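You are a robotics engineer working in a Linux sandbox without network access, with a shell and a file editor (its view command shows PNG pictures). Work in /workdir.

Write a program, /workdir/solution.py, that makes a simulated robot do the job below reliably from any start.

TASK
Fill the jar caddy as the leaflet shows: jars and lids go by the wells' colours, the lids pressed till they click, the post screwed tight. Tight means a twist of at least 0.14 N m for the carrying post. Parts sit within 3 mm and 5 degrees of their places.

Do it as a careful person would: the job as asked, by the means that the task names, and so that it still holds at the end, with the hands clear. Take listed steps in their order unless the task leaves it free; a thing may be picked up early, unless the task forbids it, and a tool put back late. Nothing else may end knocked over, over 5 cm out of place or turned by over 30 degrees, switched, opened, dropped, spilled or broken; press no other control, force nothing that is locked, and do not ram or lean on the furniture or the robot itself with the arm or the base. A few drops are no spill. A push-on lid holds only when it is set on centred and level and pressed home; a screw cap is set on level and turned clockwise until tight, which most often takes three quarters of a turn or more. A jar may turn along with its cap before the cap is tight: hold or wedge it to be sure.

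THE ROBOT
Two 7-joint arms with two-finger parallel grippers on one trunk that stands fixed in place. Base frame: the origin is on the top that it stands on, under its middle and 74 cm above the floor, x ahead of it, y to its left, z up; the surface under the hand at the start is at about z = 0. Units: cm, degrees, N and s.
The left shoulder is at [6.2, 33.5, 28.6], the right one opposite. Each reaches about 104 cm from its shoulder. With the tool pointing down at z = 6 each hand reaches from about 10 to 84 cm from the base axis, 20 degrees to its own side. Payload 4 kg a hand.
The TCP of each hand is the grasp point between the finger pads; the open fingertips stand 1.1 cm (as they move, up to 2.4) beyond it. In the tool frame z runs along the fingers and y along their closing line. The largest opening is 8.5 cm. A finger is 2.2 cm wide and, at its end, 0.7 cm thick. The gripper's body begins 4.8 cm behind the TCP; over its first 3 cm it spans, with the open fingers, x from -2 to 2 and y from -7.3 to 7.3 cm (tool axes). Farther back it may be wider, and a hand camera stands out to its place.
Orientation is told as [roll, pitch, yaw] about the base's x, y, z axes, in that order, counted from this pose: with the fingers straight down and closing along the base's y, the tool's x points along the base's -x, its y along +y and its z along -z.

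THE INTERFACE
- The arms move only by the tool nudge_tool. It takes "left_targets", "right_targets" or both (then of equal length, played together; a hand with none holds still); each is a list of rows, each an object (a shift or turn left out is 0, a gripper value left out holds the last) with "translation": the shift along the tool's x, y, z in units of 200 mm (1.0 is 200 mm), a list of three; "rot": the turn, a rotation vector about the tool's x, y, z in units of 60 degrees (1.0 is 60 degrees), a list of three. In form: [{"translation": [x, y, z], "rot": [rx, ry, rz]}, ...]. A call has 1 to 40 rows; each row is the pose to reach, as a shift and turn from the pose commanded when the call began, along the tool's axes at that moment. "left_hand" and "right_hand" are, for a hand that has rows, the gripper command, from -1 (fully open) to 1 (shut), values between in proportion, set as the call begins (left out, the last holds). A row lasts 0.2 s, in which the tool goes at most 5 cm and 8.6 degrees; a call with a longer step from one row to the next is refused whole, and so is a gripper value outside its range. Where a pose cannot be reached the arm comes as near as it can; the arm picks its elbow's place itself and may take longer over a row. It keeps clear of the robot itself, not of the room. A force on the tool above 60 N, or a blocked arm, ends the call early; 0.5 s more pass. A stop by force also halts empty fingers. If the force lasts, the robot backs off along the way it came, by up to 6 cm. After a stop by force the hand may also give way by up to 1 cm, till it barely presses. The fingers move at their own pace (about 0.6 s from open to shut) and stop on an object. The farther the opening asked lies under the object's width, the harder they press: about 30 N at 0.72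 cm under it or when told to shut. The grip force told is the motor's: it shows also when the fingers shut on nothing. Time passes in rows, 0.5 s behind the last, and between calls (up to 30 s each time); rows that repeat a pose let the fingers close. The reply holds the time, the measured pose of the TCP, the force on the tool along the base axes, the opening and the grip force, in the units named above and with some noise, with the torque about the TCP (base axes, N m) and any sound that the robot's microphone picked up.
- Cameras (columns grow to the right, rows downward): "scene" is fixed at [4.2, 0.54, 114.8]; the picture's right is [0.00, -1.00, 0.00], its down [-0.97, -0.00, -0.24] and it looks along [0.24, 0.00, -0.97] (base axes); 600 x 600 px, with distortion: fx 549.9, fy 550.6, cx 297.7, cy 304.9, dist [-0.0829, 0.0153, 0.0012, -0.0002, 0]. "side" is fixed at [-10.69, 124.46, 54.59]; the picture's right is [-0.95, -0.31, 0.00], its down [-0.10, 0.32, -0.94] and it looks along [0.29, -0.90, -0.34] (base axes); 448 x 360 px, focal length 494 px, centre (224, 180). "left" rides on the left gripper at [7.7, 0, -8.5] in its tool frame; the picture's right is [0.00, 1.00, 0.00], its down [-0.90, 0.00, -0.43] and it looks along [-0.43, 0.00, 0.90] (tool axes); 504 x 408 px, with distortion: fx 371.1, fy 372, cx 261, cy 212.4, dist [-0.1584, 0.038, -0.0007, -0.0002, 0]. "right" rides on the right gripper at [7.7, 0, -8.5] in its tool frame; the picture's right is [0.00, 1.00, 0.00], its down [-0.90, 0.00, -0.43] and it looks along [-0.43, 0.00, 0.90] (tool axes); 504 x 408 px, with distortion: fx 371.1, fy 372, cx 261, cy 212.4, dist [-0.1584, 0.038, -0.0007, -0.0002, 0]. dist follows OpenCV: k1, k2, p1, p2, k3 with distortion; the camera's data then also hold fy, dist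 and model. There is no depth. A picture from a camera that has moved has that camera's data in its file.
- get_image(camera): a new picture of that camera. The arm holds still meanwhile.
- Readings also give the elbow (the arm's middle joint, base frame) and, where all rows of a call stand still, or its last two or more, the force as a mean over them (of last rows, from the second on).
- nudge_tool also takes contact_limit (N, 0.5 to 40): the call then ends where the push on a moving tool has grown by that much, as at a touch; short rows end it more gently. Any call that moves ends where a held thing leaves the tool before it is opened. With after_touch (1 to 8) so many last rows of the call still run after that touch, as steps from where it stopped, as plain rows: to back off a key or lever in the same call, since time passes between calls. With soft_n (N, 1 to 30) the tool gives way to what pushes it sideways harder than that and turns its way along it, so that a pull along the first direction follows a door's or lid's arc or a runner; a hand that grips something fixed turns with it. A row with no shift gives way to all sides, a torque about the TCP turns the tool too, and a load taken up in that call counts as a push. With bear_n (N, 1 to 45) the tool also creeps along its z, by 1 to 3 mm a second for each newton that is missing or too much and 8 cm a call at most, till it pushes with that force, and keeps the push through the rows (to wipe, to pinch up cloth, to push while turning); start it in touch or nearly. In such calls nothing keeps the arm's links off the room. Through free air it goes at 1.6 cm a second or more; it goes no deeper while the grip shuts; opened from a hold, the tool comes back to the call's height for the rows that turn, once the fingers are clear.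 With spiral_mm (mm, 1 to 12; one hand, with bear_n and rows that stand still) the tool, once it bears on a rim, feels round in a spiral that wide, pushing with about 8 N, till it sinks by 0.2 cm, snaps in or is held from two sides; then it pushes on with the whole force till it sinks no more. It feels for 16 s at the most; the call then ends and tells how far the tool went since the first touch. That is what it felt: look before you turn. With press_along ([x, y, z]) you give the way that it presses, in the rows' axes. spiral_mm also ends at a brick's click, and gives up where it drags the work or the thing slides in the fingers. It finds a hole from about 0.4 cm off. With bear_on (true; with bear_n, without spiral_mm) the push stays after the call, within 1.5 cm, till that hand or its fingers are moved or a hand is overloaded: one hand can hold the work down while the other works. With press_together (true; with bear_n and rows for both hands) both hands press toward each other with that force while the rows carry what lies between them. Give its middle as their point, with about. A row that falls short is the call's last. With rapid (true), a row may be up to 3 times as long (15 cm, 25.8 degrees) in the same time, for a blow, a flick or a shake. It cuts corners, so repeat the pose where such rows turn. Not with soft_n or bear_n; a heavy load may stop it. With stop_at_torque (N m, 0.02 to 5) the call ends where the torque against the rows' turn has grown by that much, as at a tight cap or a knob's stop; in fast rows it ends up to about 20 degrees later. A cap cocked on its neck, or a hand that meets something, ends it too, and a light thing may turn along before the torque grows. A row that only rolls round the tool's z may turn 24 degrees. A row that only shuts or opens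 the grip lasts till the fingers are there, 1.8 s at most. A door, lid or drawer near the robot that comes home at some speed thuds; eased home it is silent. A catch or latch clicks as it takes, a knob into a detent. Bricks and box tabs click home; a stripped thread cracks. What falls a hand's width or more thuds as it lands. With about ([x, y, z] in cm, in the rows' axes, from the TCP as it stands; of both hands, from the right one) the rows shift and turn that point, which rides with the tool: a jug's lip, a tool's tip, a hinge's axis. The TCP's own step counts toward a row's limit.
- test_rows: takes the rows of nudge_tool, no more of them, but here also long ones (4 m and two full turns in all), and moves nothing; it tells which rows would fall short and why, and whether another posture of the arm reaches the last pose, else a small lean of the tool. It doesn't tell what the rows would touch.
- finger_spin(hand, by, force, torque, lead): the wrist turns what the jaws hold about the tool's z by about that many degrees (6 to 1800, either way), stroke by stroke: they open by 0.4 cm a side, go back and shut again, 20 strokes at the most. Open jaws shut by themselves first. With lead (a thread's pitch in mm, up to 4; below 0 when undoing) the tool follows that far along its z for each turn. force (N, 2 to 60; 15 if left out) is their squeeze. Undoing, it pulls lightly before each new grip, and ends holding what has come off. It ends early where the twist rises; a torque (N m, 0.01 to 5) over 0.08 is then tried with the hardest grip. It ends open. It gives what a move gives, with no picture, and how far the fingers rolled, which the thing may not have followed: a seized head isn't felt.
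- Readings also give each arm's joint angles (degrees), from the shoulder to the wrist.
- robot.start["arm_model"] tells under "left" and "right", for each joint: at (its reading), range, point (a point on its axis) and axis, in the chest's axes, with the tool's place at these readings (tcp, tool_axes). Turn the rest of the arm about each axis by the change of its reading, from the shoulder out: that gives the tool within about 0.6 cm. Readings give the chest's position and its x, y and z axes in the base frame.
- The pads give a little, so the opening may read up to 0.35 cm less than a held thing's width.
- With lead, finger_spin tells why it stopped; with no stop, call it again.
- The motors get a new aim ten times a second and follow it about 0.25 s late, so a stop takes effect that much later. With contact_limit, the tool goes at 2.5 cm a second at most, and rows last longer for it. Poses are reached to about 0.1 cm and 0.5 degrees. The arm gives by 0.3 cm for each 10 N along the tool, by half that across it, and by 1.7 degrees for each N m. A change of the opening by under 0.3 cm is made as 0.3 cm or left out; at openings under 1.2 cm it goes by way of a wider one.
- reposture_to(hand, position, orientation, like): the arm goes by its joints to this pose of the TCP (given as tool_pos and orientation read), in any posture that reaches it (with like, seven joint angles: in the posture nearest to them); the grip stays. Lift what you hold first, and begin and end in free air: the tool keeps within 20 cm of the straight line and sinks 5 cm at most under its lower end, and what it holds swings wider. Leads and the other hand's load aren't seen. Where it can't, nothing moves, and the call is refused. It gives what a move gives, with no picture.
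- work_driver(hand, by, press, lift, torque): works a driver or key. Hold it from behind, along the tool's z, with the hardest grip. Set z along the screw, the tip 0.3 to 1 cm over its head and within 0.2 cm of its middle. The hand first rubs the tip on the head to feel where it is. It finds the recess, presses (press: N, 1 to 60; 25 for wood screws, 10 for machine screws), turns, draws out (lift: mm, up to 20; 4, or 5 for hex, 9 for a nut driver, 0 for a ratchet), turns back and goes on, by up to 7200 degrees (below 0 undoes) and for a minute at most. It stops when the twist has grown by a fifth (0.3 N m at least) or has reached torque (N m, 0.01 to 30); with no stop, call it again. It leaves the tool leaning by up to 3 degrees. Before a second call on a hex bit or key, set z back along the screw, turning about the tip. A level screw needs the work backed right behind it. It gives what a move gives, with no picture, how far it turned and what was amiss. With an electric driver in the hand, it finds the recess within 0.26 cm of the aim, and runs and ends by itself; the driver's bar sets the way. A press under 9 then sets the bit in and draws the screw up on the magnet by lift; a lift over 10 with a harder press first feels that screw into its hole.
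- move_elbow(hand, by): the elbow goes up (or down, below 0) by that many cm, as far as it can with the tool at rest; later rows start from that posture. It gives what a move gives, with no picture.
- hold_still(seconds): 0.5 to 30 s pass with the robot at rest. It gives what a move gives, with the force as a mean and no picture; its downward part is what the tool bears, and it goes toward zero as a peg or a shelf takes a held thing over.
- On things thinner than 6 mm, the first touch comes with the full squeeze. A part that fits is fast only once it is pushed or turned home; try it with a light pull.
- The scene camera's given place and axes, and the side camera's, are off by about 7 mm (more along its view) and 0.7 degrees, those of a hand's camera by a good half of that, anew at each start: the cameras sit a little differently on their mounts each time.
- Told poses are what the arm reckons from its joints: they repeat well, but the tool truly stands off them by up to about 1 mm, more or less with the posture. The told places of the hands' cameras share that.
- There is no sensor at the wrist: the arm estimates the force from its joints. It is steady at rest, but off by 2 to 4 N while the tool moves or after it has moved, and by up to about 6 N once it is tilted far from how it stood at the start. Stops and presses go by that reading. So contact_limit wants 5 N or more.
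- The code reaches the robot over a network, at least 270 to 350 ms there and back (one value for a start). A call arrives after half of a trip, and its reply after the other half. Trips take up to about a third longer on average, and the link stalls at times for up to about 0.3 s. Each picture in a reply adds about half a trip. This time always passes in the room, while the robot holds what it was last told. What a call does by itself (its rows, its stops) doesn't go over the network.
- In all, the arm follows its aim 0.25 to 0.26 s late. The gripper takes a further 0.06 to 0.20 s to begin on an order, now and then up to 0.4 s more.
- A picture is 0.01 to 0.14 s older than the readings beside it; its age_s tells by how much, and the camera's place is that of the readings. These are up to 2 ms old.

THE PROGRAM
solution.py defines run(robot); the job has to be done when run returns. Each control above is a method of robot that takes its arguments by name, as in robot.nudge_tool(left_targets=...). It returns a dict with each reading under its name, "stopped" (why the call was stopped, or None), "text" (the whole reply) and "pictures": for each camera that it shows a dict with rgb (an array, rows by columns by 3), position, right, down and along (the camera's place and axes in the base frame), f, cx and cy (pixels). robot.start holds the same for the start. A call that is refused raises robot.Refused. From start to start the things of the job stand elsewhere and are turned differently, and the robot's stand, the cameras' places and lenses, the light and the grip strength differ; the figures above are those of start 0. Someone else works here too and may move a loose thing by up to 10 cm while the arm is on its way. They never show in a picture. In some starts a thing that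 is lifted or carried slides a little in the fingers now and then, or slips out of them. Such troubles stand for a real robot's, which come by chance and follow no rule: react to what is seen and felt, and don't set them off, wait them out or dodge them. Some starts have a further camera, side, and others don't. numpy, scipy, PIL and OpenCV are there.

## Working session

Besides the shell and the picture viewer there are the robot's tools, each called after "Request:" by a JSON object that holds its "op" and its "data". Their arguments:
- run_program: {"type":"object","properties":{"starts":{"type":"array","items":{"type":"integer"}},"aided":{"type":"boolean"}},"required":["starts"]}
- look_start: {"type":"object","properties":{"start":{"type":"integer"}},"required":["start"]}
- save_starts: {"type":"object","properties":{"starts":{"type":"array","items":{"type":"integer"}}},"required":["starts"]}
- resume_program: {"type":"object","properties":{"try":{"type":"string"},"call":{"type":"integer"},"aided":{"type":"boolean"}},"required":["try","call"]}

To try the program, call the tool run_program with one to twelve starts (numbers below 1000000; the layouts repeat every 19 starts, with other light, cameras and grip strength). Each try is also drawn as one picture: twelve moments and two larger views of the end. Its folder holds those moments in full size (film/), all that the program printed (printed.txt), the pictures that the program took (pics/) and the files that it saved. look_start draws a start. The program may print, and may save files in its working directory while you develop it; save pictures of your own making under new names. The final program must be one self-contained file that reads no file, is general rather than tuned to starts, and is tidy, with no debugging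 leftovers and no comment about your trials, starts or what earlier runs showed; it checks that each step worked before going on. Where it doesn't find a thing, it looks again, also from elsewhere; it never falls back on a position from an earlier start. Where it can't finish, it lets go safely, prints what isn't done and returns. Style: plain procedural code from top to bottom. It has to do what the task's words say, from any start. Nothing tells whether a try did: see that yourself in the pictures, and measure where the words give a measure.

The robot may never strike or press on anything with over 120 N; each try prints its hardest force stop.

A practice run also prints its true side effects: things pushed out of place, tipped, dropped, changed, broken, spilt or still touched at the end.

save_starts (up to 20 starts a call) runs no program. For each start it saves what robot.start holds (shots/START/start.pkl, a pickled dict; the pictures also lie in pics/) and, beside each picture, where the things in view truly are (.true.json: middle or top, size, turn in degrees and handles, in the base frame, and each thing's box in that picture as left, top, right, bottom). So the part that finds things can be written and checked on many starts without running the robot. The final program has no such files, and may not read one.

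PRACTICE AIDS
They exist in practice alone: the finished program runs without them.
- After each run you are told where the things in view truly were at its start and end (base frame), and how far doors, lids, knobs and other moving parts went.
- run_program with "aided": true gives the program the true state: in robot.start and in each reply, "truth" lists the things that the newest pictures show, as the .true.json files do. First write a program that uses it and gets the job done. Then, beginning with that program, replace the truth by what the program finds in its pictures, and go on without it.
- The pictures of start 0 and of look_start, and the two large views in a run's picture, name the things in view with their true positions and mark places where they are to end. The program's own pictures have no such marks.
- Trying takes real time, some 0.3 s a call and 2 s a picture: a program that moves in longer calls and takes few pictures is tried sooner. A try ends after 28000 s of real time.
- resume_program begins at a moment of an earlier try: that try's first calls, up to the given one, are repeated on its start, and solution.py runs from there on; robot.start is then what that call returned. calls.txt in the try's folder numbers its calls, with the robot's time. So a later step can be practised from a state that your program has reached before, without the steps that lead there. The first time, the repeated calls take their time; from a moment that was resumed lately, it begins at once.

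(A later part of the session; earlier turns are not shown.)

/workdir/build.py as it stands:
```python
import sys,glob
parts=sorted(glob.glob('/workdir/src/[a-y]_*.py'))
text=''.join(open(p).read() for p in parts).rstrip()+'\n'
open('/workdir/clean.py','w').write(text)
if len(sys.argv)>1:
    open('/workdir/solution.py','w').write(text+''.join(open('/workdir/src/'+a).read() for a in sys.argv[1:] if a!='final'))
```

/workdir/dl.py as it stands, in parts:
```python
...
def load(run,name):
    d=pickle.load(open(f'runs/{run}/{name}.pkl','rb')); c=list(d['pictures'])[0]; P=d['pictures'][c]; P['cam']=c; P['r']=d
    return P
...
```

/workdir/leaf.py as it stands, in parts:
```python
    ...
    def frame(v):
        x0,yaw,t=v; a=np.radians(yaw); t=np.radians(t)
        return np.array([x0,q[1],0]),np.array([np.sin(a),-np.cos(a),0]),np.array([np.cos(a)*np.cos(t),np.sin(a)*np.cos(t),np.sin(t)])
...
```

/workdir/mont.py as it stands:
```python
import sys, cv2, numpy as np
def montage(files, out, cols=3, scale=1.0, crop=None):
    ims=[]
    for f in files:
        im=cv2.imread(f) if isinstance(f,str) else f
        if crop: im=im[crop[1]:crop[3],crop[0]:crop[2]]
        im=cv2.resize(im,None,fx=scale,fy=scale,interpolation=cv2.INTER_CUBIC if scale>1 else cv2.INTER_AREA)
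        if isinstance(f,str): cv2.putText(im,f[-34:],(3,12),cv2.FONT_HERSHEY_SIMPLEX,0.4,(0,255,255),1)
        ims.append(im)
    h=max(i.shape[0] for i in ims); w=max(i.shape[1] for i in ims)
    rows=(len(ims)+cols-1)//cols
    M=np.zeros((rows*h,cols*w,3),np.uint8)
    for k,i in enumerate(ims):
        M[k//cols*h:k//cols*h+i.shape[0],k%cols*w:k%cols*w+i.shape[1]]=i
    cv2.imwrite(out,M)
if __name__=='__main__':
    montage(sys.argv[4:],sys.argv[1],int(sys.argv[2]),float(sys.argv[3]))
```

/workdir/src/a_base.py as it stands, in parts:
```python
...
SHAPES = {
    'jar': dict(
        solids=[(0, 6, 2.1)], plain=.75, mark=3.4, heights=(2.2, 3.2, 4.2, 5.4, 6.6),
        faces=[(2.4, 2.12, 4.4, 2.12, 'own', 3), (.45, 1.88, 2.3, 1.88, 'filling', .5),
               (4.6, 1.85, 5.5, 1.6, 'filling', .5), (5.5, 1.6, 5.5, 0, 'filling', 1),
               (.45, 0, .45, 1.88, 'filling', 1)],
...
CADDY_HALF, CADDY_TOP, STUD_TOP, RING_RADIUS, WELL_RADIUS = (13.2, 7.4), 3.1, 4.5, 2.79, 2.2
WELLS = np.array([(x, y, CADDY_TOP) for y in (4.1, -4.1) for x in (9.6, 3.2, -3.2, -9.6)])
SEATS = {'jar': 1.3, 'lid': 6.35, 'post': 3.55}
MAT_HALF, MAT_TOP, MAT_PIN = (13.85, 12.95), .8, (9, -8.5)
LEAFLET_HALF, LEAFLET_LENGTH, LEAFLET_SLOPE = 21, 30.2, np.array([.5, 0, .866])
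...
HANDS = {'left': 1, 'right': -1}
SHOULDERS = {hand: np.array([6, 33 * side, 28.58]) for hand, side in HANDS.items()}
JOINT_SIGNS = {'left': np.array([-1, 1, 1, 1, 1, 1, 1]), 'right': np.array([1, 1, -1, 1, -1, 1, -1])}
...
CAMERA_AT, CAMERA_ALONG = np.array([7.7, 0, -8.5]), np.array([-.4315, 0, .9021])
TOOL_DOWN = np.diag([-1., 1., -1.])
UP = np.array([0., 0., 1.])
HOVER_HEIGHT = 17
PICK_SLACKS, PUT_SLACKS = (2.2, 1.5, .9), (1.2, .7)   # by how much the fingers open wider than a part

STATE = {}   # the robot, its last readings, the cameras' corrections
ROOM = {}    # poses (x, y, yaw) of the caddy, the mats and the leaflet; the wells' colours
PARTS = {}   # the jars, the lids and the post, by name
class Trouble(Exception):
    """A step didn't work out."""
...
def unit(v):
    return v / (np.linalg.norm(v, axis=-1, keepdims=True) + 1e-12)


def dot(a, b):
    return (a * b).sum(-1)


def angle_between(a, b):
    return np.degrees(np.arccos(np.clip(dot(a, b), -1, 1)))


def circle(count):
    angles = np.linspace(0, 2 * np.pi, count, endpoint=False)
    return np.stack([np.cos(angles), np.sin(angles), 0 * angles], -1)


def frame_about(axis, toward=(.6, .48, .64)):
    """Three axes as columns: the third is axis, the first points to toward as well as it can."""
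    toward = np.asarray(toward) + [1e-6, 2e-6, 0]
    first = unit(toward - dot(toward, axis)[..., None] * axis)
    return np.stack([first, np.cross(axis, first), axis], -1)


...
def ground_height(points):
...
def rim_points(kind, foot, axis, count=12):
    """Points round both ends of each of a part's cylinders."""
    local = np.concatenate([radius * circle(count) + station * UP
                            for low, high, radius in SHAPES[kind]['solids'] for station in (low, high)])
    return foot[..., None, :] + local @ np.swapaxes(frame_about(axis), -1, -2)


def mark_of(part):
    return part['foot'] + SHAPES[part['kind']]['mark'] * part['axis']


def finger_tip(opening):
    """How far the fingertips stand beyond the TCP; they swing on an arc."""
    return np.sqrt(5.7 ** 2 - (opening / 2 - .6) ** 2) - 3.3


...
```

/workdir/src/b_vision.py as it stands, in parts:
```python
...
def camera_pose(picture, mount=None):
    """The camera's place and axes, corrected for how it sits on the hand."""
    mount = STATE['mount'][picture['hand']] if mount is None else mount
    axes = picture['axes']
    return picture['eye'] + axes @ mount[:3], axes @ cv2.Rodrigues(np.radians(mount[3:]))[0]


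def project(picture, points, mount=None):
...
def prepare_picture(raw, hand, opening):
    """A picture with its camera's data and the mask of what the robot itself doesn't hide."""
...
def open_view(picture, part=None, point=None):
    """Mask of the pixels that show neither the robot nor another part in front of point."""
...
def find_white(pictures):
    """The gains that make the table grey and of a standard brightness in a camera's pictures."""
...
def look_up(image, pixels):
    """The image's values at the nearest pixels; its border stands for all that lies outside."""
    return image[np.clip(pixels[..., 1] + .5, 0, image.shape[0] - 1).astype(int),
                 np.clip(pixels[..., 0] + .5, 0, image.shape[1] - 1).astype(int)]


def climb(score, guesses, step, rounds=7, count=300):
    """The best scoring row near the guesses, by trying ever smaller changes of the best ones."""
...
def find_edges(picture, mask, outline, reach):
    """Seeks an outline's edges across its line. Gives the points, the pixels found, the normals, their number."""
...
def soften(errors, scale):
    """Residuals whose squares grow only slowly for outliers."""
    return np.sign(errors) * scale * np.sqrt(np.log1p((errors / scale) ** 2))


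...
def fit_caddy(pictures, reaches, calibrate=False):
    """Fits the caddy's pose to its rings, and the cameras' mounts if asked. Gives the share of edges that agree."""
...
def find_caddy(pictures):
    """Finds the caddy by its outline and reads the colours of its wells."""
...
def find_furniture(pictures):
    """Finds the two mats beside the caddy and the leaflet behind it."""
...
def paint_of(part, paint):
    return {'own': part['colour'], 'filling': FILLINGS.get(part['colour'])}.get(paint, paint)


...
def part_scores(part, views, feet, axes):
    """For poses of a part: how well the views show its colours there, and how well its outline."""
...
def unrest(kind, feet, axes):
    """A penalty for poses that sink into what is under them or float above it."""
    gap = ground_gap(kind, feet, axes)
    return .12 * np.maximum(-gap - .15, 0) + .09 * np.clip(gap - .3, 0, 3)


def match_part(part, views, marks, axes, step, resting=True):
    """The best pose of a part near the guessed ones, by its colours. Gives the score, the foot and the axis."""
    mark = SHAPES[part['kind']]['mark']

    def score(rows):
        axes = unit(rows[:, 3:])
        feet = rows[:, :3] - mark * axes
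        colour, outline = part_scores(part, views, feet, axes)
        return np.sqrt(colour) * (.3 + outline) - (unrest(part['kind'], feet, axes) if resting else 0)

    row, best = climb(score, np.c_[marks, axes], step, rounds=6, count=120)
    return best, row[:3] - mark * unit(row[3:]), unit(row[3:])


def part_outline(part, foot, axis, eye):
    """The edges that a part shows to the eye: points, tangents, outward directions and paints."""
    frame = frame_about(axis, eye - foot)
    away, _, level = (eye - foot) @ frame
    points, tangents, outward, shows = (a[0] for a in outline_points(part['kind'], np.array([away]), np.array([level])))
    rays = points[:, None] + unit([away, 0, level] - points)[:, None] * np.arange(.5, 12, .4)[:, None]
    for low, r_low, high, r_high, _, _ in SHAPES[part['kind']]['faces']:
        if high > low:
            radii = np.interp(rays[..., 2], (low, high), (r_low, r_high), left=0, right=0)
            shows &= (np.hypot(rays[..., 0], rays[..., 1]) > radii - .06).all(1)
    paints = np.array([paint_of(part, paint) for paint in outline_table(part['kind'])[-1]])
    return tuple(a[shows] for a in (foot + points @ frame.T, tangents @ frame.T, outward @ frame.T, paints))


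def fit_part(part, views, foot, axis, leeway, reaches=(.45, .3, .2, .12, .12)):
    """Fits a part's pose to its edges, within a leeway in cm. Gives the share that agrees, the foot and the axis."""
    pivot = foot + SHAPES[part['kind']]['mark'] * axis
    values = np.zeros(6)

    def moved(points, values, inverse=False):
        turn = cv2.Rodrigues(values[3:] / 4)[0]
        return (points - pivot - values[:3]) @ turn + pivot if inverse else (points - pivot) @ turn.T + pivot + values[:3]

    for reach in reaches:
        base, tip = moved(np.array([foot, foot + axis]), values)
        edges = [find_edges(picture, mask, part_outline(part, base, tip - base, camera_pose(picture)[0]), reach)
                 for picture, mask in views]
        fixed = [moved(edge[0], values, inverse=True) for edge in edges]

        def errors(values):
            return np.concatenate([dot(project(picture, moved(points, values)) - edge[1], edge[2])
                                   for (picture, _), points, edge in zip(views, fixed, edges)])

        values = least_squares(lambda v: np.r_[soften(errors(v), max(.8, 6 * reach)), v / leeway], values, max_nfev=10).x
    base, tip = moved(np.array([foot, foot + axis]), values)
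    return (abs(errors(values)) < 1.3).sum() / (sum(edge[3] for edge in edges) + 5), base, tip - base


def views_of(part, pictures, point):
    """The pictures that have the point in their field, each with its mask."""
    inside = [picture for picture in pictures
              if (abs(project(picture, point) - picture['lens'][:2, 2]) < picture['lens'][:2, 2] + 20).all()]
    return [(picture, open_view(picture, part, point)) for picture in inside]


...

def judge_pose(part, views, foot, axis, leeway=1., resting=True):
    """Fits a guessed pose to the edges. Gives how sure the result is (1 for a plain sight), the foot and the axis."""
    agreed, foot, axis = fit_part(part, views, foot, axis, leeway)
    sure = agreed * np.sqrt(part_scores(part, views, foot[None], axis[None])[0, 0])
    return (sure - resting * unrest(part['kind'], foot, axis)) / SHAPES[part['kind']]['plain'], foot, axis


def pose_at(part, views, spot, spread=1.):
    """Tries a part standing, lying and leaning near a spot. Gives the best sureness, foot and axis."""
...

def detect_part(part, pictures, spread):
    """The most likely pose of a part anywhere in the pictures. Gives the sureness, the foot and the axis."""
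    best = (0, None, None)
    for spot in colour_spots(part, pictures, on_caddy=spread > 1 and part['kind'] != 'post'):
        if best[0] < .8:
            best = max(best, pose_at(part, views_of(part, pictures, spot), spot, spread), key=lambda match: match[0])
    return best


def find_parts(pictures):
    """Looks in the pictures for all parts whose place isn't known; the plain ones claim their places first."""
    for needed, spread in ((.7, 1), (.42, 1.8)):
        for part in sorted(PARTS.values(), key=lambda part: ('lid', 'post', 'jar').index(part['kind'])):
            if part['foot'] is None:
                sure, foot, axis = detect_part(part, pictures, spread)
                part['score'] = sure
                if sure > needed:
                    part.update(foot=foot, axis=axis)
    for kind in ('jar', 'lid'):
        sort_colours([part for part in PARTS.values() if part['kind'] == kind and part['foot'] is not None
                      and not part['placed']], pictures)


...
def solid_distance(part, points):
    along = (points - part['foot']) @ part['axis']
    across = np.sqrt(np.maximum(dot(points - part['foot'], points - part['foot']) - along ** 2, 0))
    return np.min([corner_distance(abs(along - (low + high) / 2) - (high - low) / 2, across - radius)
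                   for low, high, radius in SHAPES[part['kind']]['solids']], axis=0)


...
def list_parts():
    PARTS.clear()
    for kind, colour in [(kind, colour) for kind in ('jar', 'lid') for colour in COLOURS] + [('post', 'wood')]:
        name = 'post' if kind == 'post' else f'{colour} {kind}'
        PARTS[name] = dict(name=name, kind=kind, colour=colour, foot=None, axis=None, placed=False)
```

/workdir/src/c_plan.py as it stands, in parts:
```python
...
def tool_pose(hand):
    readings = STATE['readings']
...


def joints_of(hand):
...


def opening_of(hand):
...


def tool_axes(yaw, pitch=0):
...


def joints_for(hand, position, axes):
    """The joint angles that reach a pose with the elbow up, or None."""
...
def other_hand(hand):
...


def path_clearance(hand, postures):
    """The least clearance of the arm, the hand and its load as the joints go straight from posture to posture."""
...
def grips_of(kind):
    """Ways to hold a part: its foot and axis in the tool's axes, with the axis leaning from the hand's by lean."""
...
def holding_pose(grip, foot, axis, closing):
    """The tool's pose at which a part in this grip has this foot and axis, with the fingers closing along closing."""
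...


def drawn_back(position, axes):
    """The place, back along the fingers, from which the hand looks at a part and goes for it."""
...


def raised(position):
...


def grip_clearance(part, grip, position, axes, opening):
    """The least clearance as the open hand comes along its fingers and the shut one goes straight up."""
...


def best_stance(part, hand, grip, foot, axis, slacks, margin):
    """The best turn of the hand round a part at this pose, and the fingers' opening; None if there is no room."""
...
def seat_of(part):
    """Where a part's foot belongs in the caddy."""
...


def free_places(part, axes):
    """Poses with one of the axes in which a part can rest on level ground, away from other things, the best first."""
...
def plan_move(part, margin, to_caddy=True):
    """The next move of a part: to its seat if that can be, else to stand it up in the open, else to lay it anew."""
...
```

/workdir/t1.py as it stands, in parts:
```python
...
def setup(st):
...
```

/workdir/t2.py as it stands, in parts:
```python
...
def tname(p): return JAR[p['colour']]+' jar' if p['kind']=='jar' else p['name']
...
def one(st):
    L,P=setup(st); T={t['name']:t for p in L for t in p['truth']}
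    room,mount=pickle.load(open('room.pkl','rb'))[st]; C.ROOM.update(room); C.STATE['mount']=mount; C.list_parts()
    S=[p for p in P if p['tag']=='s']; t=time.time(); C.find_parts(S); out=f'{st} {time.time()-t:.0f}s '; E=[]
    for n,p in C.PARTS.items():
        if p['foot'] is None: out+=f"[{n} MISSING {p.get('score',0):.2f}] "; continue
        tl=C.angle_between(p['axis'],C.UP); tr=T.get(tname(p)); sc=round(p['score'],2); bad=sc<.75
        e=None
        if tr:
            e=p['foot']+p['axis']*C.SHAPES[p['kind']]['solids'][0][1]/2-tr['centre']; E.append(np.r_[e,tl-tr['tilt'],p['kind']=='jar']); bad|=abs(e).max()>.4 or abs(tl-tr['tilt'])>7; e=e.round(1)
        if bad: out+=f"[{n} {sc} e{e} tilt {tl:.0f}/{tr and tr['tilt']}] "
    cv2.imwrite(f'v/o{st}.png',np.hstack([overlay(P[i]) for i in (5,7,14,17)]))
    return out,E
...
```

```bash
cd /workdir; python - <<'E'
s=open('/workdir/src/b_vision.py').read()
a=s.index("def fit_part"); b=s.index("def views_of")
s=s[:a]+'''def fit_part(part, views, foot, axis, freedom):
    """Fits a part's pose to its edges, by the shifts and turns that are the rows of freedom.

    Gives the share of edges that agree, the foot and the axis.
    """
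    pivot = foot + SHAPES[part['kind']]['mark'] * axis
    values = np.zeros(len(freedom))

    def moved(points, values, inverse=False):
        shift, turn = np.split(values @ freedom, 2)
        turn = cv2.Rodrigues(turn / 4)[0]
        return (points - pivot - shift) @ turn + pivot if inverse else (points - pivot) @ turn.T + pivot + shift

    for reach in (.45, .3, .2, .12, .12):
        base, tip = moved(np.array([foot, foot + axis]), values)
        edges = [find_edges(picture, mask, part_outline(part, base, tip - base, camera_pose(picture)[0]), reach)
                 for picture, mask in views]
        fixed = [moved(edge[0], values, inverse=True) for edge in edges]

        def errors(values):
            return np.concatenate([dot(project(picture, moved(points, values)) - edge[1], edge[2]) / grain(picture, pivot)
                                   for (picture, _), points, edge in zip(views, fixed, edges)])

        values = least_squares(lambda v: np.r_[soften(errors(v), max(.8, 6 * reach)), v], values, max_nfev=10).x
    base, tip = moved(np.array([foot, foot + axis]), values)
    return (abs(errors(values)) < 1.3).sum() / (sum(edge[3] for edge in edges) + 5), base, tip - base


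def grain(picture, point):
    """The pixels by which an edge at this point may well be off."""
    return max(1, 28 / np.linalg.norm(point - picture['eye']))


'''+s[b:]
s=s.replace("def judge_pose(part, views, foot, axis, leeway=1., resting=True):","def judge_pose(part, views, foot, axis, freedom=np.eye(6), resting=True):").replace("fit_part(part, views, foot, axis, leeway)","fit_part(part, views, foot, axis, freedom)")
s=s.replace("""    paints = np.array([paint_of(part, paint) for paint in outline_table""","""    if part['placed']:
        shows &= (foot + points @ frame.T)[:, 2] > CADDY_TOP
    paints = np.array([paint_of(part, paint) for paint in outline_table""")
s=s.replace("def detect_part(",'''def settle(part, views, sure, foot, axis):
    """Takes a part to stand or lie flat on the ground if that fits the views as well as the pose found."""
    tilt, kind = angle_between(axis, UP), part['kind']
    if abs(tilt - 90) > 72:
        flat, freedom = np.sign(axis[2]) * UP, np.eye(6)[:2]
    elif abs(tilt - 90) < 15:
        flat, freedom = unit(unit(axis * [1, 1, 0]) + .063 * (kind == 'post') * UP), np.eye(6)[[0, 1, 5]]
    else:
        return sure, foot, axis
    mark = foot + SHAPES[kind]['mark'] * axis
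    base = mark - SHAPES[kind]['mark'] * flat
    rises = ground_height(mark + circle(8)) - rim_points(kind, base, flat, 48)[:, 2].min()
    rise = rises[abs(rises).argmin()]
    ray = mark - min((camera_pose(picture)[0] for picture, _ in views), key=lambda eye: np.linalg.norm(eye - mark))
    if abs(rise) > .7:
        return sure, foot, axis
    match = judge_pose(part, views, base + rise * (ray / ray[2] if len(views) == 1 else UP), flat, freedom)
    return match if match[0] > sure - .08 else (sure, foot, axis)


def track_part(part, pictures):
    """Measures a part's pose anew, starting from where it was. Gives the sureness, the foot and the axis."""
    views = views_of(part, pictures, mark_of(part))
    if not views:
        return 0, None, None
    match = judge_pose(part, views, part['foot'], part['axis'], .3 * np.eye(6))
    if match[0] < .75:
        match = max(match, pose_at(part, views, mark_of(part), 1.2), key=lambda match: match[0] - .1 * (match[1] is not None
                    and np.linalg.norm(match[1] - part['foot']) > .7))
    return settle(part, views, *match) if match[0] > .3 else match


def share_in_view(part, picture):
    points = rim_points(part['kind'], part['foot'], part['axis'])
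    return look_up(open_view(picture, part, mark_of(part)), project(picture, points)).mean()


def detect_part(''')
s=s.replace("""                part['score'] = sure
                if sure > needed:
                    part.update(foot=foot, axis=axis)
""","""                if sure > needed:
                    _, part['foot'], part['axis'] = settle(part, views_of(part, pictures, foot), sure, foot, axis)
""")
s=s.replace("def find_parts(pictures):","def find_parts(pictures, least):").replace("(.42, 1.8)","(least, 1.8)")
s=s.replace("foot=None, axis=None, placed=False)","foot=None, axis=None, placed=False,\n                           last=None, searches=0)")
open('/workdir/src/b_vision.py','w').write(s)
E
cat > src/d_move.py <<'E'
# ---------------------------------------------------------------- moving

def command(control, **arguments):
    """Calls one of the robot's controls, and keeps track of the readings, the sounds and what is held."""
    robot = STATE['robot']
    try:
        reply = getattr(robot, control)(**arguments)
    except robot.Refused as refusal:
        raise Trouble(f'{control} was refused: {refusal}')
    STATE['readings'].update(reply)
    STATE['heard'] += str(reply.get('heard', ''))
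    held = STATE['held']
    if held:
        position, axes = tool_pose(held['hand'])
        held['part'].update(foot=position + axes @ held['grip']['foot'], axis=axes @ held['grip']['axis'])
        if opening_of(held['hand']) < held['grip']['width'] - .85:
            STATE['held'] = None
            lose(held['part'])
            raise Trouble(f"the {held['part']['name']} slipped out")
    return reply


def lose(part):
    part.update(last=mark_of(part), foot=None, axis=None, placed=False)


def take_picture(hand):
    return prepare_picture(command('get_image', camera=hand)['pictures'][hand], hand, opening_of(hand))


def rows_through(hand, places, axes=None):
    """Rows that take the tool through the places, turning it to axes on the way to the first."""
    start, start_axes = tool_pose(hand)
    turn = np.zeros(3) if axes is None else Rotation.from_matrix(start_axes.T @ axes).as_rotvec(degrees=True)
    rows, last = [], start
    for place in places:
        count = 1 + int(max(np.linalg.norm(place - last) / 3, 0 if rows else np.linalg.norm(turn) / 6))
        shares = np.arange(1, count + 1) / count
        rows += [{'translation': ((last + share * (place - last) - start) @ start_axes / 20).tolist(),
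                  'rot': (turn * (1 if rows else share) / 60).tolist()} for share in shares]
        last = place
    return rows


def move(hand, places, axes=None, **options):
    return command('nudge_tool', **{f'{hand}_targets': rows_through(hand, places, axes)}, **options)


def set_fingers(hand, opening):
    command('nudge_tool', **{f'{hand}_targets': [{}] * 4, f'{hand}_hand': max(1 - 2 * opening / 8.5, -1)})


def feel_down(hand, position, axes, slow_from, limit):
    """Lowers the tool till it touches, slowly near position. Gives how far above position it ends, and if it touched."""
    heights = np.arange(slow_from, -.6, -.12)
    touched = move(hand, position + heights[:, None] * UP, axes, contact_limit=limit)['stopped']
    return tool_pose(hand)[0][2] - position[2], bool(touched)


def travel(hand, position, axes):
    """Takes a hand to a pose through free air, higher up if the direct way is too tight."""
    start, start_axes = tool_pose(hand)
    routes = []
    for shift in ((0, 0, 0), (0, 0, 6), (-5, 0, 10), (0, 0, 16), (-10, 0, 16), (6, 0, 12)):
        poses = [(start + shift, start_axes), (position + shift, axes)] * any(shift) + [(position, axes)]
        route = [(place, turn, joints_for(hand, place, turn)) for place, turn in poses]
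        if route[-1][2] is None:
            raise Trouble('a pose is out of reach')
        route = [stop for stop in route if stop[2] is not None]
        routes.append((path_clearance(hand, [joints_of(hand)] + [stop[2] for stop in route]) - .1 * len(route), route))
        if routes[-1][0] > 2.5:
            break
    room, route = max(routes, key=lambda route: route[0])
    if room < min(0, path_clearance(hand, [joints_of(hand)] * 2) - .8):
        raise Trouble('there is no free way')
    STATE['parked'].discard(hand)
    for place, turn, joints in route:
        angles = Rotation.from_matrix(turn @ TOOL_DOWN).as_euler('xyz', degrees=True)
        reply = command('reposture_to', hand=hand, position=place.tolist(), orientation=angles.tolist(),
                        like=(joints * JOINT_SIGNS[hand]).tolist())
        if np.linalg.norm(tool_pose(hand)[0] - place) > 1.5:
            raise Trouble(f"the {hand} arm was stopped: {reply['stopped']}")


def park(hand):
    if hand not in STATE['parked']:
        travel(hand, np.array([30., 55 * HANDS[hand], 32]), tool_axes(170 * HANDS[hand]))
        STATE['parked'].add(hand)


def take_turn(hand):
    park(other_hand(hand))


# ---------------------------------------------------------------- looking round

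def view_from(hand, eye, axes):
    """A picture from a place of the camera; none if the hand can't get there."""
    try:
        travel(hand, eye - axes @ CAMERA_AT, axes)
    except Trouble:
        if STATE['held']:
            raise
        return []
    return [take_picture(hand)]


def look_round(point, distance, count, hands=HANDS):
    """Pictures of a point from several sides, taken with the nearer hand as far as it reaches."""
    pictures, yaws = [], []
    for hand in sorted(hands, key=lambda hand: abs(np.linalg.norm(SHOULDERS[hand] - point) - 45)):
        way = point - SHOULDERS[hand]
        for turn in (70, 290, 180, 120, 240, 30, 330):
            yaw = np.degrees(np.arctan2(way[1], way[0])) + HANDS[hand] * turn
            axes = tool_axes(yaw, 3)
            eye = point - distance * axes @ CAMERA_ALONG + 3 * axes[:, 0]
            joints = joints_for(hand, eye - axes @ CAMERA_AT, axes)
            fresh = all(abs((yaw - used + 180) % 360 - 180) > 35 for used in yaws)
            if len(pictures) < count and fresh and joints is not None and path_clearance(hand, [joints] * 2) > 3:
                take_turn(hand)
                set_fingers(hand, 8.5)
                pictures += view_from(hand, eye, axes)
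                yaws.append(yaw)
    return pictures


def sweep(hand, places):
    take_turn(hand)
    set_fingers(hand, 8.5)
    side = HANDS[hand]
    return [picture for (x, y, z), yaw, pitch in places
            for picture in view_from(hand, np.array([x, side * y, z], float), tool_axes(side * yaw, pitch))]


def calibration_views(hand):
    """Close pictures of the caddy from four sides, each with the caddy in another part of the field."""
    take_turn(hand)
    middle = np.array([*ROOM['caddy'][:2], CADDY_TOP - .8])
    way, pictures = middle - SHOULDERS[hand], []
    for turn, pitch, distance, aside in ((65, 12, 25, 5), (150, -5, 24, -5), (210, 15, 27, 5), (295, -5, 23, -4)):
        axes = tool_axes(np.degrees(np.arctan2(way[1], way[0])) + HANDS[hand] * turn, pitch)
        pictures += view_from(hand, middle + axes @ ([-3, aside, 0] - distance * CAMERA_ALONG), axes)
    return pictures


def survey():
    """Looks over the whole table, finds all that is on it and learns how the hands' cameras sit."""
    for hand in sorted(HANDS, key=lambda hand: -HANDS[hand] * tool_pose(hand)[0][1]):
        park(hand)
    pictures = []
    for hand in HANDS:
        pictures += sweep(hand, SURVEY)
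        STATE['white'][hand] = find_white([picture for picture in pictures if picture['hand'] == hand])
    central = [picture for picture in pictures if abs(picture['eye'][1]) < 20]
    for hand in HANDS:
        if not find_caddy(central):
            central += sweep(hand, WIDER_SURVEY)
    if 'caddy' not in ROOM:
        raise Trouble("the caddy wasn't found")
    find_furniture(pictures)
    close = calibration_views('right') + calibration_views('left')
    if fit_caddy(close + central[::2], (.8, .6, .4, .25, .15, .15), calibrate=True) < .55:
        refind_caddy()
        close = calibration_views('right') + calibration_views('left')
        fit_caddy(close, (.8, .6, .4, .25, .15, .15), calibrate=True)
    find_furniture(pictures)
    find_parts(pictures, .45)


def refind_caddy():
    """Seeks the caddy round where it was."""
    for distance in (32, 42):
        pictures = look_round(np.array([*ROOM['caddy'][:2], CADDY_TOP]), distance, 3)
        if pictures and (follow_caddy(pictures) or find_caddy(pictures) and follow_caddy(pictures, (.8, .6, .4))):
            return
    raise Trouble("the caddy wasn't found again")


def follow_caddy(pictures, reaches=(.45,)):
    """Measures the caddy's pose anew, and with it that of the parts in it. Tells whether it was where expected."""
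    before = ROOM['caddy']
    for step in range(2):
        for part in PARTS.values():
            if part['placed']:
                part['foot'] = seat_of(part)
        if not step and fit_caddy(pictures, (*reaches, .3, .15, .15)) < .5:
            ROOM['caddy'] = before
    return ROOM['caddy'] is not before


def check_parts(pictures, sought=None):
    """Checks that the loose parts in view are where they were, and measures the sought one closely."""
    for part in sorted(PARTS.values(), key=lambda part: part is not sought):
        if part['foot'] is None or part['placed'] or STATE['held'] and STATE['held']['part'] is part:
            continue
        if part is not sought:
            showing = [picture for picture in pictures if share_in_view(part, picture) > .85]
            colour, outline = part_scores(part, views_of(part, showing, mark_of(part)), part['foot'][None], part['axis'][None])
            if not showing or colour[0] > .3 and outline[0] > .15:
                continue
        sure, foot, axis = track_part(part, pictures)
        if sure > .45:
            part.update(foot=foot, axis=axis)
        else:
            lose(part)


def search_missing(wanted):
    """Seeks the parts whose place isn't known: round where they were, then all over the table, then farther out."""
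    for part in PARTS.values():
        while part['foot'] is None and part['searches'] < (3 if part is wanted else 2):
            if part['searches'] == 0 and part['last'] is not None:
                pictures = look_round(part['last'] * [1, 1, 0], 38, 3)
                follow_caddy(pictures)
                check_parts(pictures)
            else:
                places = SURVEY if part['searches'] < 2 and part['last'] is not None else SURVEY + WIDER_SURVEY
                pictures = sweep('left', places) + sweep('right', places)
                check_parts(pictures)
            part['searches'] += 1
            find_parts(pictures, .55 if part['searches'] == 1 else .42)


E
cat > src/e_task.py <<'E'
# ---------------------------------------------------------------- the steps

def shun(hand, position, axes):
    STATE['shunned'].append((hand, position, axes))


def pick_up(part, plan):
    """Looks at a part and takes it. Tells whether it did, which it doesn't if the look calls for a new plan."""
    hand, grip, pick = plan['hand'], plan['grip'], plan['pick']
    take_turn(hand)
    try:
        set_fingers(hand, pick['opening'])
        travel(hand, drawn_back(pick['position'], pick['axes']), pick['axes'])
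    except Trouble:
        shun(hand, pick['position'], pick['axes'])
        raise
    check_parts([take_picture(hand)], part)
    if any(other['foot'] is None and other['searches'] == 0 for other in PARTS.values()) or part['foot'] is None:
        return False
    position, axes = holding_pose(grip, part['foot'], part['axis'], pick['axes'][:, 1])
    if (np.linalg.norm(position - pick['position']) > 1.5 or angle_between(axes[:, 2], pick['axes'][:, 2]) > 15
            or grip_clearance(part, grip, position, axes, pick['opening']) < min(pick['room'] - .15, .3)):
        return False
    way = [drawn_back(position, axes), position - 6.5 * axes[:, 2], position]
    if 'fall short' in command('test_rows', **{f'{hand}_targets': rows_through(hand, way, axes)})['text']:
        shun(hand, position, axes)
        raise Trouble(f"the {part['name']} can't be reached that way")
    move(hand, way[:2], axes)
    move(hand, way[2:], axes, contact_limit=7)
    if np.linalg.norm(tool_pose(hand)[0] - position) > .35:
        shun(hand, position, axes)
        raise Trouble(f"the fingers met something on the way to the {part['name']}")
    set_fingers(hand, 0)
    if abs(opening_of(hand) - grip['width']) > .45:
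        set_fingers(hand, pick['opening'])
        raise Trouble(f"the fingers didn't get hold of the {part['name']}")
    STATE['held'] = dict(hand=hand, part=part, grip=dict(grip))
    part['searches'] = 0
    return True


def measure_grip(picture):
    """Measures how the held part sits between the fingers; it may have slid along them or turned."""
    part, grip = STATE['held']['part'], STATE['held']['grip']
    position, axes = tool_pose(STATE['held']['hand'])
    views = views_of(part, [picture], mark_of(part))
    x, y, z = axes.T
    freedom = np.array([[*x, 0, 0, 0], [*z, 0, 0, 0], [0, 0, 0, *y]])
    match = judge_pose(part, views, part['foot'], part['axis'], .1 * freedom, resting=False)
    if match[0] < .7:
        guesses = np.random.default_rng(0).normal(size=(600, 3)) * [.5, .7, .2]

        def poses(rows):
            turned = Rotation.from_rotvec(rows[:, 2:] * y).apply(part['axis'])
            return mark_of(part) + rows[:, :2] @ [x, z] - SHAPES[part['kind']]['mark'] * turned, turned

        row = climb(lambda rows: match_score(part, views, *poses(rows)), guesses, np.array([.3, .3, .1]), count=120)[0]
        slid = judge_pose(part, views, *(a[0] for a in poses(row[None])), freedom, resting=False)
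        match = slid if slid[0] > match[0] + .1 else match
    if match[0] > .4:
        part.update(foot=match[1], axis=match[2])
        grip.update(foot=(match[1] - position) @ axes, axis=match[2] @ axes)


def let_go(opening):
    hand = STATE['held']['hand']
    STATE['held'] = None
    set_fingers(hand, opening)


def draw_back(hand):
    move(hand, [drawn_back(*tool_pose(hand))])


def carry_over(put):
    """Lifts the held part, carries it over its place and looks at it. Gives the picture."""
    hand = STATE['held']['hand']
    move(hand, [raised(tool_pose(hand)[0])])
    try:
        travel(hand, raised(put['position']), put['axes'])
    except Trouble:
        if STATE['held']:
            shun(hand, put['position'], put['axes'])
        raise
    picture = take_picture(hand)
    measure_grip(picture)
    return picture


def set_down(plan):
    """Sets the held part down in the open."""
    hand, part, grip = (STATE['held'][key] for key in ('hand', 'part', 'grip'))
    carry_over(plan['put'])
    position, axes = holding_pose(grip, plan['foot'], plan['axis'], plan['put']['axes'][:, 1])
    move(hand, [raised(position), position + 3 * UP], axes)
    if not feel_down(hand, position, axes, 1.2, 6)[1]:
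        feel_down(hand, position - UP, axes, .3, 6)
    let_go(plan['put']['opening'] + .5)
    part.update(foot=np.r_[part['foot'][:2], plan['foot'][2]], axis=plan['axis'])
    draw_back(hand)


def set_in(plan):
    """Sets the held part into its well, on its jar or on the stud, and feels that it has gone in."""
    hand, part, grip = (STATE['held'][key] for key in ('hand', 'part', 'grip'))
    entry = ENTRIES[part['kind']]
    for attempt in range(3):
        picture = carry_over(plan['put'])
        if not follow_caddy([picture]) and part['kind'] != 'post':
            STATE['caddy lost'] = True
            raise Trouble("the caddy isn't where it was")
        position, axes = holding_pose(grip, seat_of(part), UP, plan['put']['axes'][:, 1])
        move(hand, [raised(position), position + (entry + 2) * UP], axes)
        above, touched = feel_down(hand, position, axes, entry + .4, 8)
        if .55 * entry < above < entry + .6:
            command('nudge_tool', **{f'{hand}_targets': [{}] * 3}, bear_n=10, spiral_mm=4)
            above = tool_pose(hand)[0][2] - position[2]
        if touched and above <= .55 * entry:
            let_go(plan['put']['opening'] + (part['kind'] == 'post'))
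            part.update(foot=seat_of(part), axis=UP, placed=True)
            return
    raise Trouble(f"the {part['name']} didn't go in")


def press_lid(lid, hand):
    """Presses a lid that lies on its jar with the shut fingertips till it clicks."""
    position, axes = tool_pose(hand)
    axes = frame_about(-UP, axes[:, 0])
    top = seat_of(lid) + (1.6 + finger_tip(0)) * UP
    move(hand, [position + 3 * UP, top + 1.2 * UP], axes)
    set_fingers(hand, 0)
    for depth in (0, .25, .45):
        if 'snap' not in STATE['heard']:
            feel_down(hand, top, axes, .5, 8)
            command('nudge_tool', **{f'{hand}_targets': [{}] * 8}, bear_n=45)
        if 'snap' not in STATE['heard'] and depth:
            move(hand, [tool_pose(hand)[0] - depth * UP] * 4)
        move(hand, [top + 1.2 * UP])
    move(hand, [raised(top)])
    lid['fast'] = 'snap' in STATE['heard']
    if not lid['fast']:
        lid['placed'] = False
        raise Trouble(f"the {lid['name']} didn't click")


def screw_post(post):
    """Takes the post that stands on the stud by its knob and turns it till it is tight."""
    grip = grips_of('post')[0]
    stances = [(best_stance(post, hand, grip, post['foot'], UP, (3,), .3), hand) for hand in HANDS]
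    stance, hand = min(stances, key=lambda pair: pair[0]['cost'] if pair[0] else np.inf)
    if not stance:
        raise Trouble("the post's knob is out of reach")
    take_turn(hand)
    set_fingers(hand, stance['opening'])
    travel(hand, raised(stance['position']) + 3 * UP, stance['axes'])
    sure, foot, axis = track_part(post, [take_picture(hand)])
    if sure < .3 or np.linalg.norm((foot + 10 * axis - post['foot'])[:2]) > 1.4:
        lose(post)
        raise Trouble("the post doesn't stand on the stud")
    move(hand, [stance['position']], stance['axes'], contact_limit=7)
    for _ in range(4):
        reply = command('finger_spin', hand=hand, by=1800, force=20, torque=.25, lead=1.25)
        post['fast'] = 'torque asked' in str(reply['stopped'])
        if post['fast']:
            break
    set_fingers(hand, stance['opening'])
    draw_back(hand)
    if not post['fast']:
        post['placed'] = False
        raise Trouble("the post didn't get tight")


def plan_or_make_room(part):
    """Gives the next move: of the part itself, or of a neighbour that is in the way."""
    for margin in (.45, .2):
        plan = plan_move(part, margin)
        if plan:
            return part, plan
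    loose = [other for other in PARTS.values() if other is not part and other['foot'] is not None and not other['placed']]
    for other in sorted(loose, key=lambda other: solid_distance(part, mark_of(other)))[:3]:
        plan = solid_distance(part, mark_of(other)) < 7 and plan_move(other, .2, to_caddy=False)
        if plan:
            return other, plan
    plan = plan_move(part, -.35)
    if not plan:
        raise Trouble(f"there is no way to take the {part['name']}")
    return part, plan


def advance(part):
    """Takes one step toward having a part in its place and fast."""
    if STATE.pop('caddy lost', False):
        refind_caddy()
    search_missing(part)
    if part['foot'] is None:
        raise Trouble(f"the {part['name']} wasn't found")
    if part['placed']:
        return screw_post(part)
    mover, plan = plan_or_make_room(part)
    if not pick_up(mover, plan):
        return
    if not plan['final']:
        return set_down(plan)
    STATE['heard'] = ''
    set_in(plan)
    if part['kind'] == 'lid':
        press_lid(part, plan['hand'])
    else:
        draw_back(plan['hand'])
        part['fast'] = part['kind'] == 'jar'


def put_aside():
    """Sets down what is held, standing if it can be, at the nearest free place that the hand reaches."""
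    hand, part, grip = (STATE['held'][key] for key in ('hand', 'part', 'grip'))
    lying = list(unit(circle(8) + .063 * (part['kind'] == 'post') * UP))
    for foot, axis in free_places(part, [UP] * (part['kind'] != 'post')) + free_places(part, lying):
        put = best_stance(part, hand, grip, foot, axis, PUT_SLACKS, 0)
        if put:
            return set_down(dict(put=put, foot=foot, axis=axis))
    position, axes = tool_pose(hand)
    move(hand, [position * [1, 1, 0] + 2 * UP], contact_limit=6)
    let_go(grip['width'] + 1.5)
    lose(part)


def recover():
    """Brings the hands back into free air, empty, after a step that failed."""
    for _ in range(3):
        try:
            if STATE['held']:
                put_aside()
            for hand in HANDS:
                if tool_pose(hand)[0][2] < HOVER_HEIGHT - 1:
                    draw_back(hand)
            return
        except Trouble as trouble:
            print(trouble)


def finish(part):
    """Works on a part till it is fast in its place, or till too much has gone wrong."""
    troubles = 0
    STATE['shunned'] = []
    for _ in range(30):
        if part['fast'] or troubles > 7:
            return
        try:
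            advance(part)
        except Trouble as trouble:
            print(trouble)
            troubles += 1
            recover()


def run(robot):
    STATE.update(robot=robot, readings=dict(robot.start), heard='', held=None, parked=set(), shunned=[],
                 mount={hand: np.zeros(6) for hand in HANDS}, white={})
    ROOM.clear()
    list_parts()
    try:
        survey()
        for part in PARTS.values():
            if part['kind'] != 'lid' or PARTS[f"{part['colour']} jar"]['fast']:
                finish(part)
        for hand in HANDS:
            park(hand)
    except Trouble as trouble:
        print(trouble)
        recover()
    undone = [name for name, part in PARTS.items() if not part['fast']]
    print('Not done: ' + ', '.join(undone) if undone else 'The caddy is filled.')
E
python - <<'E'
s=open('/workdir/src/b_vision.py').read()
s=s.replace('''def match_part(part, views, marks, axes, step, resting=True):''','''def match_score(part, views, feet, axes):
    colour, outline = part_scores(part, views, feet, axes)
    return np.sqrt(colour) * (.3 + outline)


def match_part(part, views, marks, axes, step):''')
s=s.replace("""        colour, outline = part_scores(part, views, feet, axes)
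        return np.sqrt(colour) * (.3 + outline) - (unrest(part['kind'], feet, axes) if resting else 0)
""","""        return match_score(part, views, feet, axes) - unrest(part['kind'], feet, axes)
""").replace("last=None, searches=0","fast=False, last=None, searches=0")
open('/workdir/src/b_vision.py','w').write(s)
s=open('/workdir/src/a_base.py').read()
s=s.replace("'post': 3.55}\n","'post': 3.55}   # the height of a part's foot when it has been set in\nENTRIES = {'jar': 1.8, 'lid': .95, 'post': .95}   # how far a part sinks to there from where it meets the rim\n")
s=s.replace("\nSTATE = {}","""
# Places of the left hand's camera with the hand's yaw and pitch; the right hand mirrors them.
SURVEY = [((24, 56, 38), 195, 8), ((36, 62, 40), 265, 5), ((56, 50, 42), 195, 10), ((54, 16, 42), 170, 5),
          ((24, 15, 38), 170, 6), ((33, 6, 40), 90, 0), ((44, 36, 40), 75, 3), ((36, 12, 38), 15, 0)]
WIDER_SURVEY = [((42, 0, 44), 0, -5), ((44, 40, 44), 80, -12), ((26, 8, 42), 130, 10), ((22, 66, 42), 200, 5),
                ((30, 72, 42), 290, 0), ((42, 52, 44), 100, 0)]

STATE = {}""")
open('/workdir/src/a_base.py','w').write(s)
E
python build.py; python -c "import clean"; sed -i 's/C.find_parts(S)/C.find_parts(S,.45)/; s/sc=round(p\[.score.\],2)/sc=1/' t2.py
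cat > t8.py <<'E'
from t2 import *
def one(st):
    L,P=setup(st); room,mount=pickle.load(open('room.pkl','rb'))[st]; C.ROOM.update(room); C.STATE['mount']=mount; C.list_parts()
    C.find_parts([p for p in P if p['tag']=='s'],.45); T={t['name']:t for p in L for t in p['truth']}; out=f'{st} '
    for n,p in C.PARTS.items():
        if p['foot'] is None: out+=f"[{n} MISSING] "; continue
        tl=C.angle_between(p['axis'],C.UP); tr=T.get(tname(p)); e=None; bad=False
        if tr: e=p['foot']+p['axis']*C.SHAPES[p['kind']]['solids'][0][1]/2-tr['centre']; bad=abs(e).max()>.25 or abs(tl-tr['tilt'])>4; e=e.round(1)
        if bad or (tl>.1 and abs(tl-90)>.1): out+=f"[{n} {e if bad else ''} {tl:.0f}/{tr and tr['tilt']}] "
    return st,out,dict(C.PARTS),dict(C.ROOM)
if __name__=='__main__':
    from multiprocessing import Pool
    W={}
    for st,o,p,r in Pool(2).imap(one,STARTS): print(o); W[st]=(p,r)
    pickle.dump(W,open('world.pkl','wb'))
E
export OMP_NUM_THREADS=1 OPENBLAS_NUM_THREADS=1; time python t8.py
```

```text
38 [post  86/None] 
20 [red lid [0.  0.  0.3] 16/18] [yellow lid [ 0.  -0.1  0.3] 2/0] [green lid [0.  0.  0.3] 0/0] [teal lid  1/0] [orange lid  2/None] [blue lid [ 0.  -0.   0.3] 2/0] [black lid [ 0.  -0.   0.2] 4/0] [post  80/None] 
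21 [red jar  31/30] [yellow jar [ 0.2  0.1 -0.3] 2/0] [orange jar  3/0] [blue jar  1/0] [purple jar [ 0.  -0.  -0.4] 1/0] [red lid [ 0.3 -0.1  0.4] 2/0] [yellow lid [ 0.1 -0.3  0.2] 3/0] [green lid  1/0] [teal lid  1/0] [orange lid  3/None] [blue lid [ 0.3 -0.   0.3] 3/0] [black lid [ 0.1 -0.2  0.2] 5/0] [purple lid [ 0.  -0.2  0.3] 9/0] [post  86/None] 
22 [green lid  11/12] [teal lid  18/20] [blue lid  10/12] [post  84/None] 
23 [red lid  13/13] [green lid  14/16] [post  86/None] 
24 [red lid  20/20] [yellow lid  4/0] [post  86/None] 
25 [post  86/None] 
26 [red jar  3/0] [green lid  10/13] [teal lid [-0.   0.   0.1] 11/18] [blue lid  12/13] [post  86/None] 
27 [post  86/None] 
28 [post  86/None] 
48 [red lid  13/13] [blue lid  19/20] [post  86/None] 
30 [red lid  11/12] [yellow lid [-0.  -0.  -0.1] 5/0] [green lid [-0.1 -0.  -0.3] 17/19] [orange lid  5/None] [blue lid [-0.1 -0.1 -0.3] 2/0] [purple lid  3/0] [post  0/None] 
31 [green lid  12/14] [post  86/None] 
32 [green lid  10/12] [post  86/None] 
33 [post  86/None] 
34 [post  86/None] 
35 [purple jar  1/0] [red lid  13/13] [post  86/None] 
36 [orange jar  15/13] [post  86/None] 
37 [post  92/None] 
real	3m19.609s
user	6m22.731s
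sys	0m2.860s
```

```bash
cd /workdir; cat > t9.py <<'E'
from t2 import *
def setarm(h,p,R):
    C.STATE['readings'].update({h+'_joint angles':C.joints_for(h,p,R)*C.JOINT_SIGNS[h],h+'_grip_width':8.5})
def one(st):
    parts,room=pickle.load(open('world.pkl','rb'))[st]; C.PARTS.clear(); C.PARTS.update(parts); C.ROOM.update(room)
    C.STATE.update(readings={},shunned=[],held=None); out=f'{st} '; t=time.time()
    for h,s in C.HANDS.items(): setarm(h,np.array([30.,55*s,32]),C.tool_axes(170*s))
    for p in C.PARTS.values():
        for k in range(5):
            try: m,pl=C.plan_or_make_room(p)
            except C.Trouble as e: out+=f'[[{e}]] '; break
            odd=not pl['final'] or m is not p or min(pl['pick']['room'],pl['put']['room'])<.6 or (pl['hand']=='left')!=(p['kind']=='jar') or p['kind']=='post' or pl['pick']['opening']<pl['grip']['width']+2
            if odd: out+=f"[{m['name']} {pl['hand'][0]}{pl['grip']['lean']} {'F' if pl['final'] else 'U' if pl['axis'][2]>.9 else 'L'} {pl['pick']['room']:.1f}/{pl['pick']['opening']} {pl['put']['room']:.1f}] "
            m.update(foot=pl['foot'],axis=pl['axis'],placed=pl['final'])
            if p['placed']: break
        else: out+='[[LOOP]] '
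    return out+f'{time.time()-t:.0f}s'
if __name__=='__main__':
    from multiprocessing import Pool
    for o in Pool(2).imap(one,[int(a) for a in sys.argv[1:]] or STARTS): print(o)
E
export OMP_NUM_THREADS=1 OPENBLAS_NUM_THREADS=1; time python t9.py
```

```text
< truncated: earlier output is in /tmp/bash_jobs.1000/536da47059bb/stdout >
red lid l0 U 1.4/6.7 1.4] [red lid l0 U 1.4/6.7 1.4] [[LOOP]] [yellow lid r0 U 1.2/6.7 1.3] [yellow lid r0 U 1.3/6.7 1.3] [yellow lid r0 U 1.3/6.7 1.3] [yellow lid r0 U 1.3/6.7 1.3] [yellow lid r0 U 1.3/6.7 1.3] [[LOOP]] [green lid r-20 U 1.1/6.7 1.1] [green lid l0 U 1.4/6.7 1.1] [green lid l0 U 1.4/6.7 1.1] [green lid l0 U 1.4/6.7 1.1] [green lid l0 U 1.4/6.7 1.1] [[LOOP]] [teal lid r0 U 1.3/6.7 1.3] [teal lid r0 U 1.3/6.7 1.3] [teal lid r0 U 1.3/6.7 1.3] [teal lid r0 U 1.3/6.7 1.3] [teal lid r0 U 1.3/6.7 1.3] [[LOOP]] [orange lid r0 U 1.3/6.7 1.3] [orange lid r0 U 1.3/6.7 1.3] [orange lid r0 U 1.3/6.7 1.3] [orange lid r0 U 1.3/6.7 1.3] [orange lid r0 U 1.3/6.7 1.3] [[LOOP]] [blue lid r-20 U 1.1/6.7 1.1] [blue lid r0 U 1.4/6.7 1.0] [blue lid r0 U 1.4/6.7 1.0] [blue lid r0 U 1.4/6.7 1.0] [blue lid r0 U 1.4/6.7 1.0] [[LOOP]] [black lid r-20 U 1.1/6.7 1.1] [black lid r-20 U 1.1/6.7 1.1] [black lid r-20 U 1.1/6.7 1.1] [black lid r-20 U 1.1/6.7 1.1] [black lid r-20 U 1.1/6.7 1.1] [[LOOP]] [purple lid r0 U 1.3/6.7 1.3] [purple lid r0 U 1.3/6.7 1.3] [purple lid r0 U 1.3/6.7 1.3] [purple lid r0 U 1.3/6.7 1.3] [purple lid r0 U 1.3/6.7 1.3] [[LOOP]] [post r-45 F 1.1/3.4 1.2] 85s
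48 [purple jar l-20 U 1.9/6.4 2.9] [yellow jar l-130 L 0.5/5.1 0.9] [yellow jar l-50 U 1.3/6.4 1.5] [orange jar r0 F 2.7/6.4 1.2] [red lid l-20 U 1.3/6.7 1.1] [red lid l0 U 1.2/6.7 1.4] [red lid l0 U 1.2/6.7 1.4] [red lid l0 U 1.2/6.7 1.4] [red lid l0 U 1.2/6.7 1.4] [[LOOP]] [yellow lid r0 U 1.3/6.7 1.4] [yellow lid r0 U 1.4/6.7 1.4] [yellow lid r0 U 1.4/6.7 1.4] [yellow lid r0 U 1.4/6.7 1.4] [yellow lid r0 U 1.4/6.7 1.4] [[LOOP]] [green lid l20 U 1.1/6.7 1.1] [green lid l0 U 1.3/6.7 1.3] [green lid l0 U 1.3/6.7 1.3] [green lid l0 U 1.3/6.7 1.3] [green lid l0 U 1.3/6.7 1.3] [[LOOP]] [teal lid r-20 U 1.1/6.7 1.1] [teal lid l0 U 1.4/6.7 1.4] [teal lid l0 U 1.4/6.7 1.4] [teal lid l0 U 1.4/6.7 1.4] [teal lid l0 U 1.4/6.7 1.4] [[LOOP]] [orange lid r0 U 1.3/6.7 1.3] [orange lid r0 U 1.3/6.7 1.3] [orange lid r0 U 1.3/6.7 1.3] [orange lid r0 U 1.3/6.7 1.3] [orange lid r0 U 1.3/6.7 1.3] [[LOOP]] [blue lid l20 U 1.3/6.7 1.1] [blue lid l0 U 1.1/6.7 1.1] [blue lid l0 U 1.1/6.7 1.1] [blue lid l0 U 1.1/6.7 1.1] [blue lid l0 U 1.1/6.7 1.1] [[LOOP]] [black lid r0 U 1.3/6.7 1.3] [black lid r0 U 1.3/6.7 1.3] [black lid r0 U 1.3/6.7 1.3] [black lid r0 U 1.3/6.7 1.3] [black lid r0 U 1.3/6.7 1.3] [[LOOP]] [purple lid r0 U 1.3/6.7 1.3] [purple lid r0 U 1.3/6.7 1.3] [purple lid r0 U 1.3/6.7 1.3] [purple lid r0 U 1.3/6.7 1.3] [purple lid r0 U 1.3/6.7 1.3] [[LOOP]] [post l-90 L 0.3/2.1 1.2] [post l-45 F 1.0/3.4 1.1] 99s
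30 [yellow jar l-20 U 1.6/6.4 2.2] [orange jar r20 U 2.6/6.4 3.6] [orange jar r0 F 4.1/6.4 1.2] [purple jar l-20 U 6.3/6.4 2.2] [red lid l0 U 1.1/6.7 1.1] [red lid r0 U 1.4/6.7 1.4] [red lid r0 U 1.4/6.7 1.4] [red lid r0 U 1.4/6.7 1.4] [red lid r0 U 1.4/6.7 1.4] [[LOOP]] [yellow lid r0 U 0.8/6.7 1.3] [yellow lid r0 U 1.3/6.7 1.3] [yellow lid r0 U 1.3/6.7 1.3] [yellow lid r0 U 1.3/6.7 1.3] [yellow lid r0 U 1.3/6.7 1.3] [[LOOP]] [green lid r-33 U 0.9/6.7 1.1] [green lid l0 U 1.4/6.7 1.4] [green lid l0 U 1.4/6.7 1.4] [green lid l0 U 1.4/6.7 1.4] [green lid l0 U 1.4/6.7 1.4] [[LOOP]] [teal lid r0 U 1.3/6.7 1.3] [teal lid l20 U 1.1/6.7 1.1] [teal lid l20 U 1.1/6.7 1.1] [teal lid l20 U 1.1/6.7 1.1] [teal lid l20 U 1.1/6.7 1.1] [[LOOP]] [orange lid l0 U 0.7/6.7 1.3] [orange lid l0 U 1.3/6.7 1.3] [orange lid l0 U 1.3/6.7 1.3] [orange lid l0 U 1.3/6.7 1.3] [orange lid l0 U 1.3/6.7 1.3] [[LOOP]] [blue lid l-20 U -0.1/6.7 1.1] [blue lid r0 U 1.4/6.7 1.4] [blue lid r0 U 1.4/6.7 1.4] [blue lid r0 U 1.4/6.7 1.4] [blue lid r0 U 1.4/6.7 1.4] [[LOOP]] [black lid l0 U 1.3/6.7 1.3] [black lid l0 U 1.3/6.7 1.3] [black lid l0 U 1.3/6.7 1.3] [black lid l0 U 1.3/6.7 1.3] [black lid l0 U 1.3/6.7 1.3] [[LOOP]] [purple lid r0 U 0.6/6.7 1.3] [purple lid r0 U 1.3/6.7 1.3] [purple lid r0 U 1.3/6.7 1.3] [purple lid r0 U 1.3/6.7 1.3] [purple lid r0 U 1.3/6.7 1.3] [[LOOP]] [post r0 F 6.7/5.6 4.9] 104s
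Still running in the background as job /tmp/bash_jobs.1000/536da47059bb (pid 3788).
```

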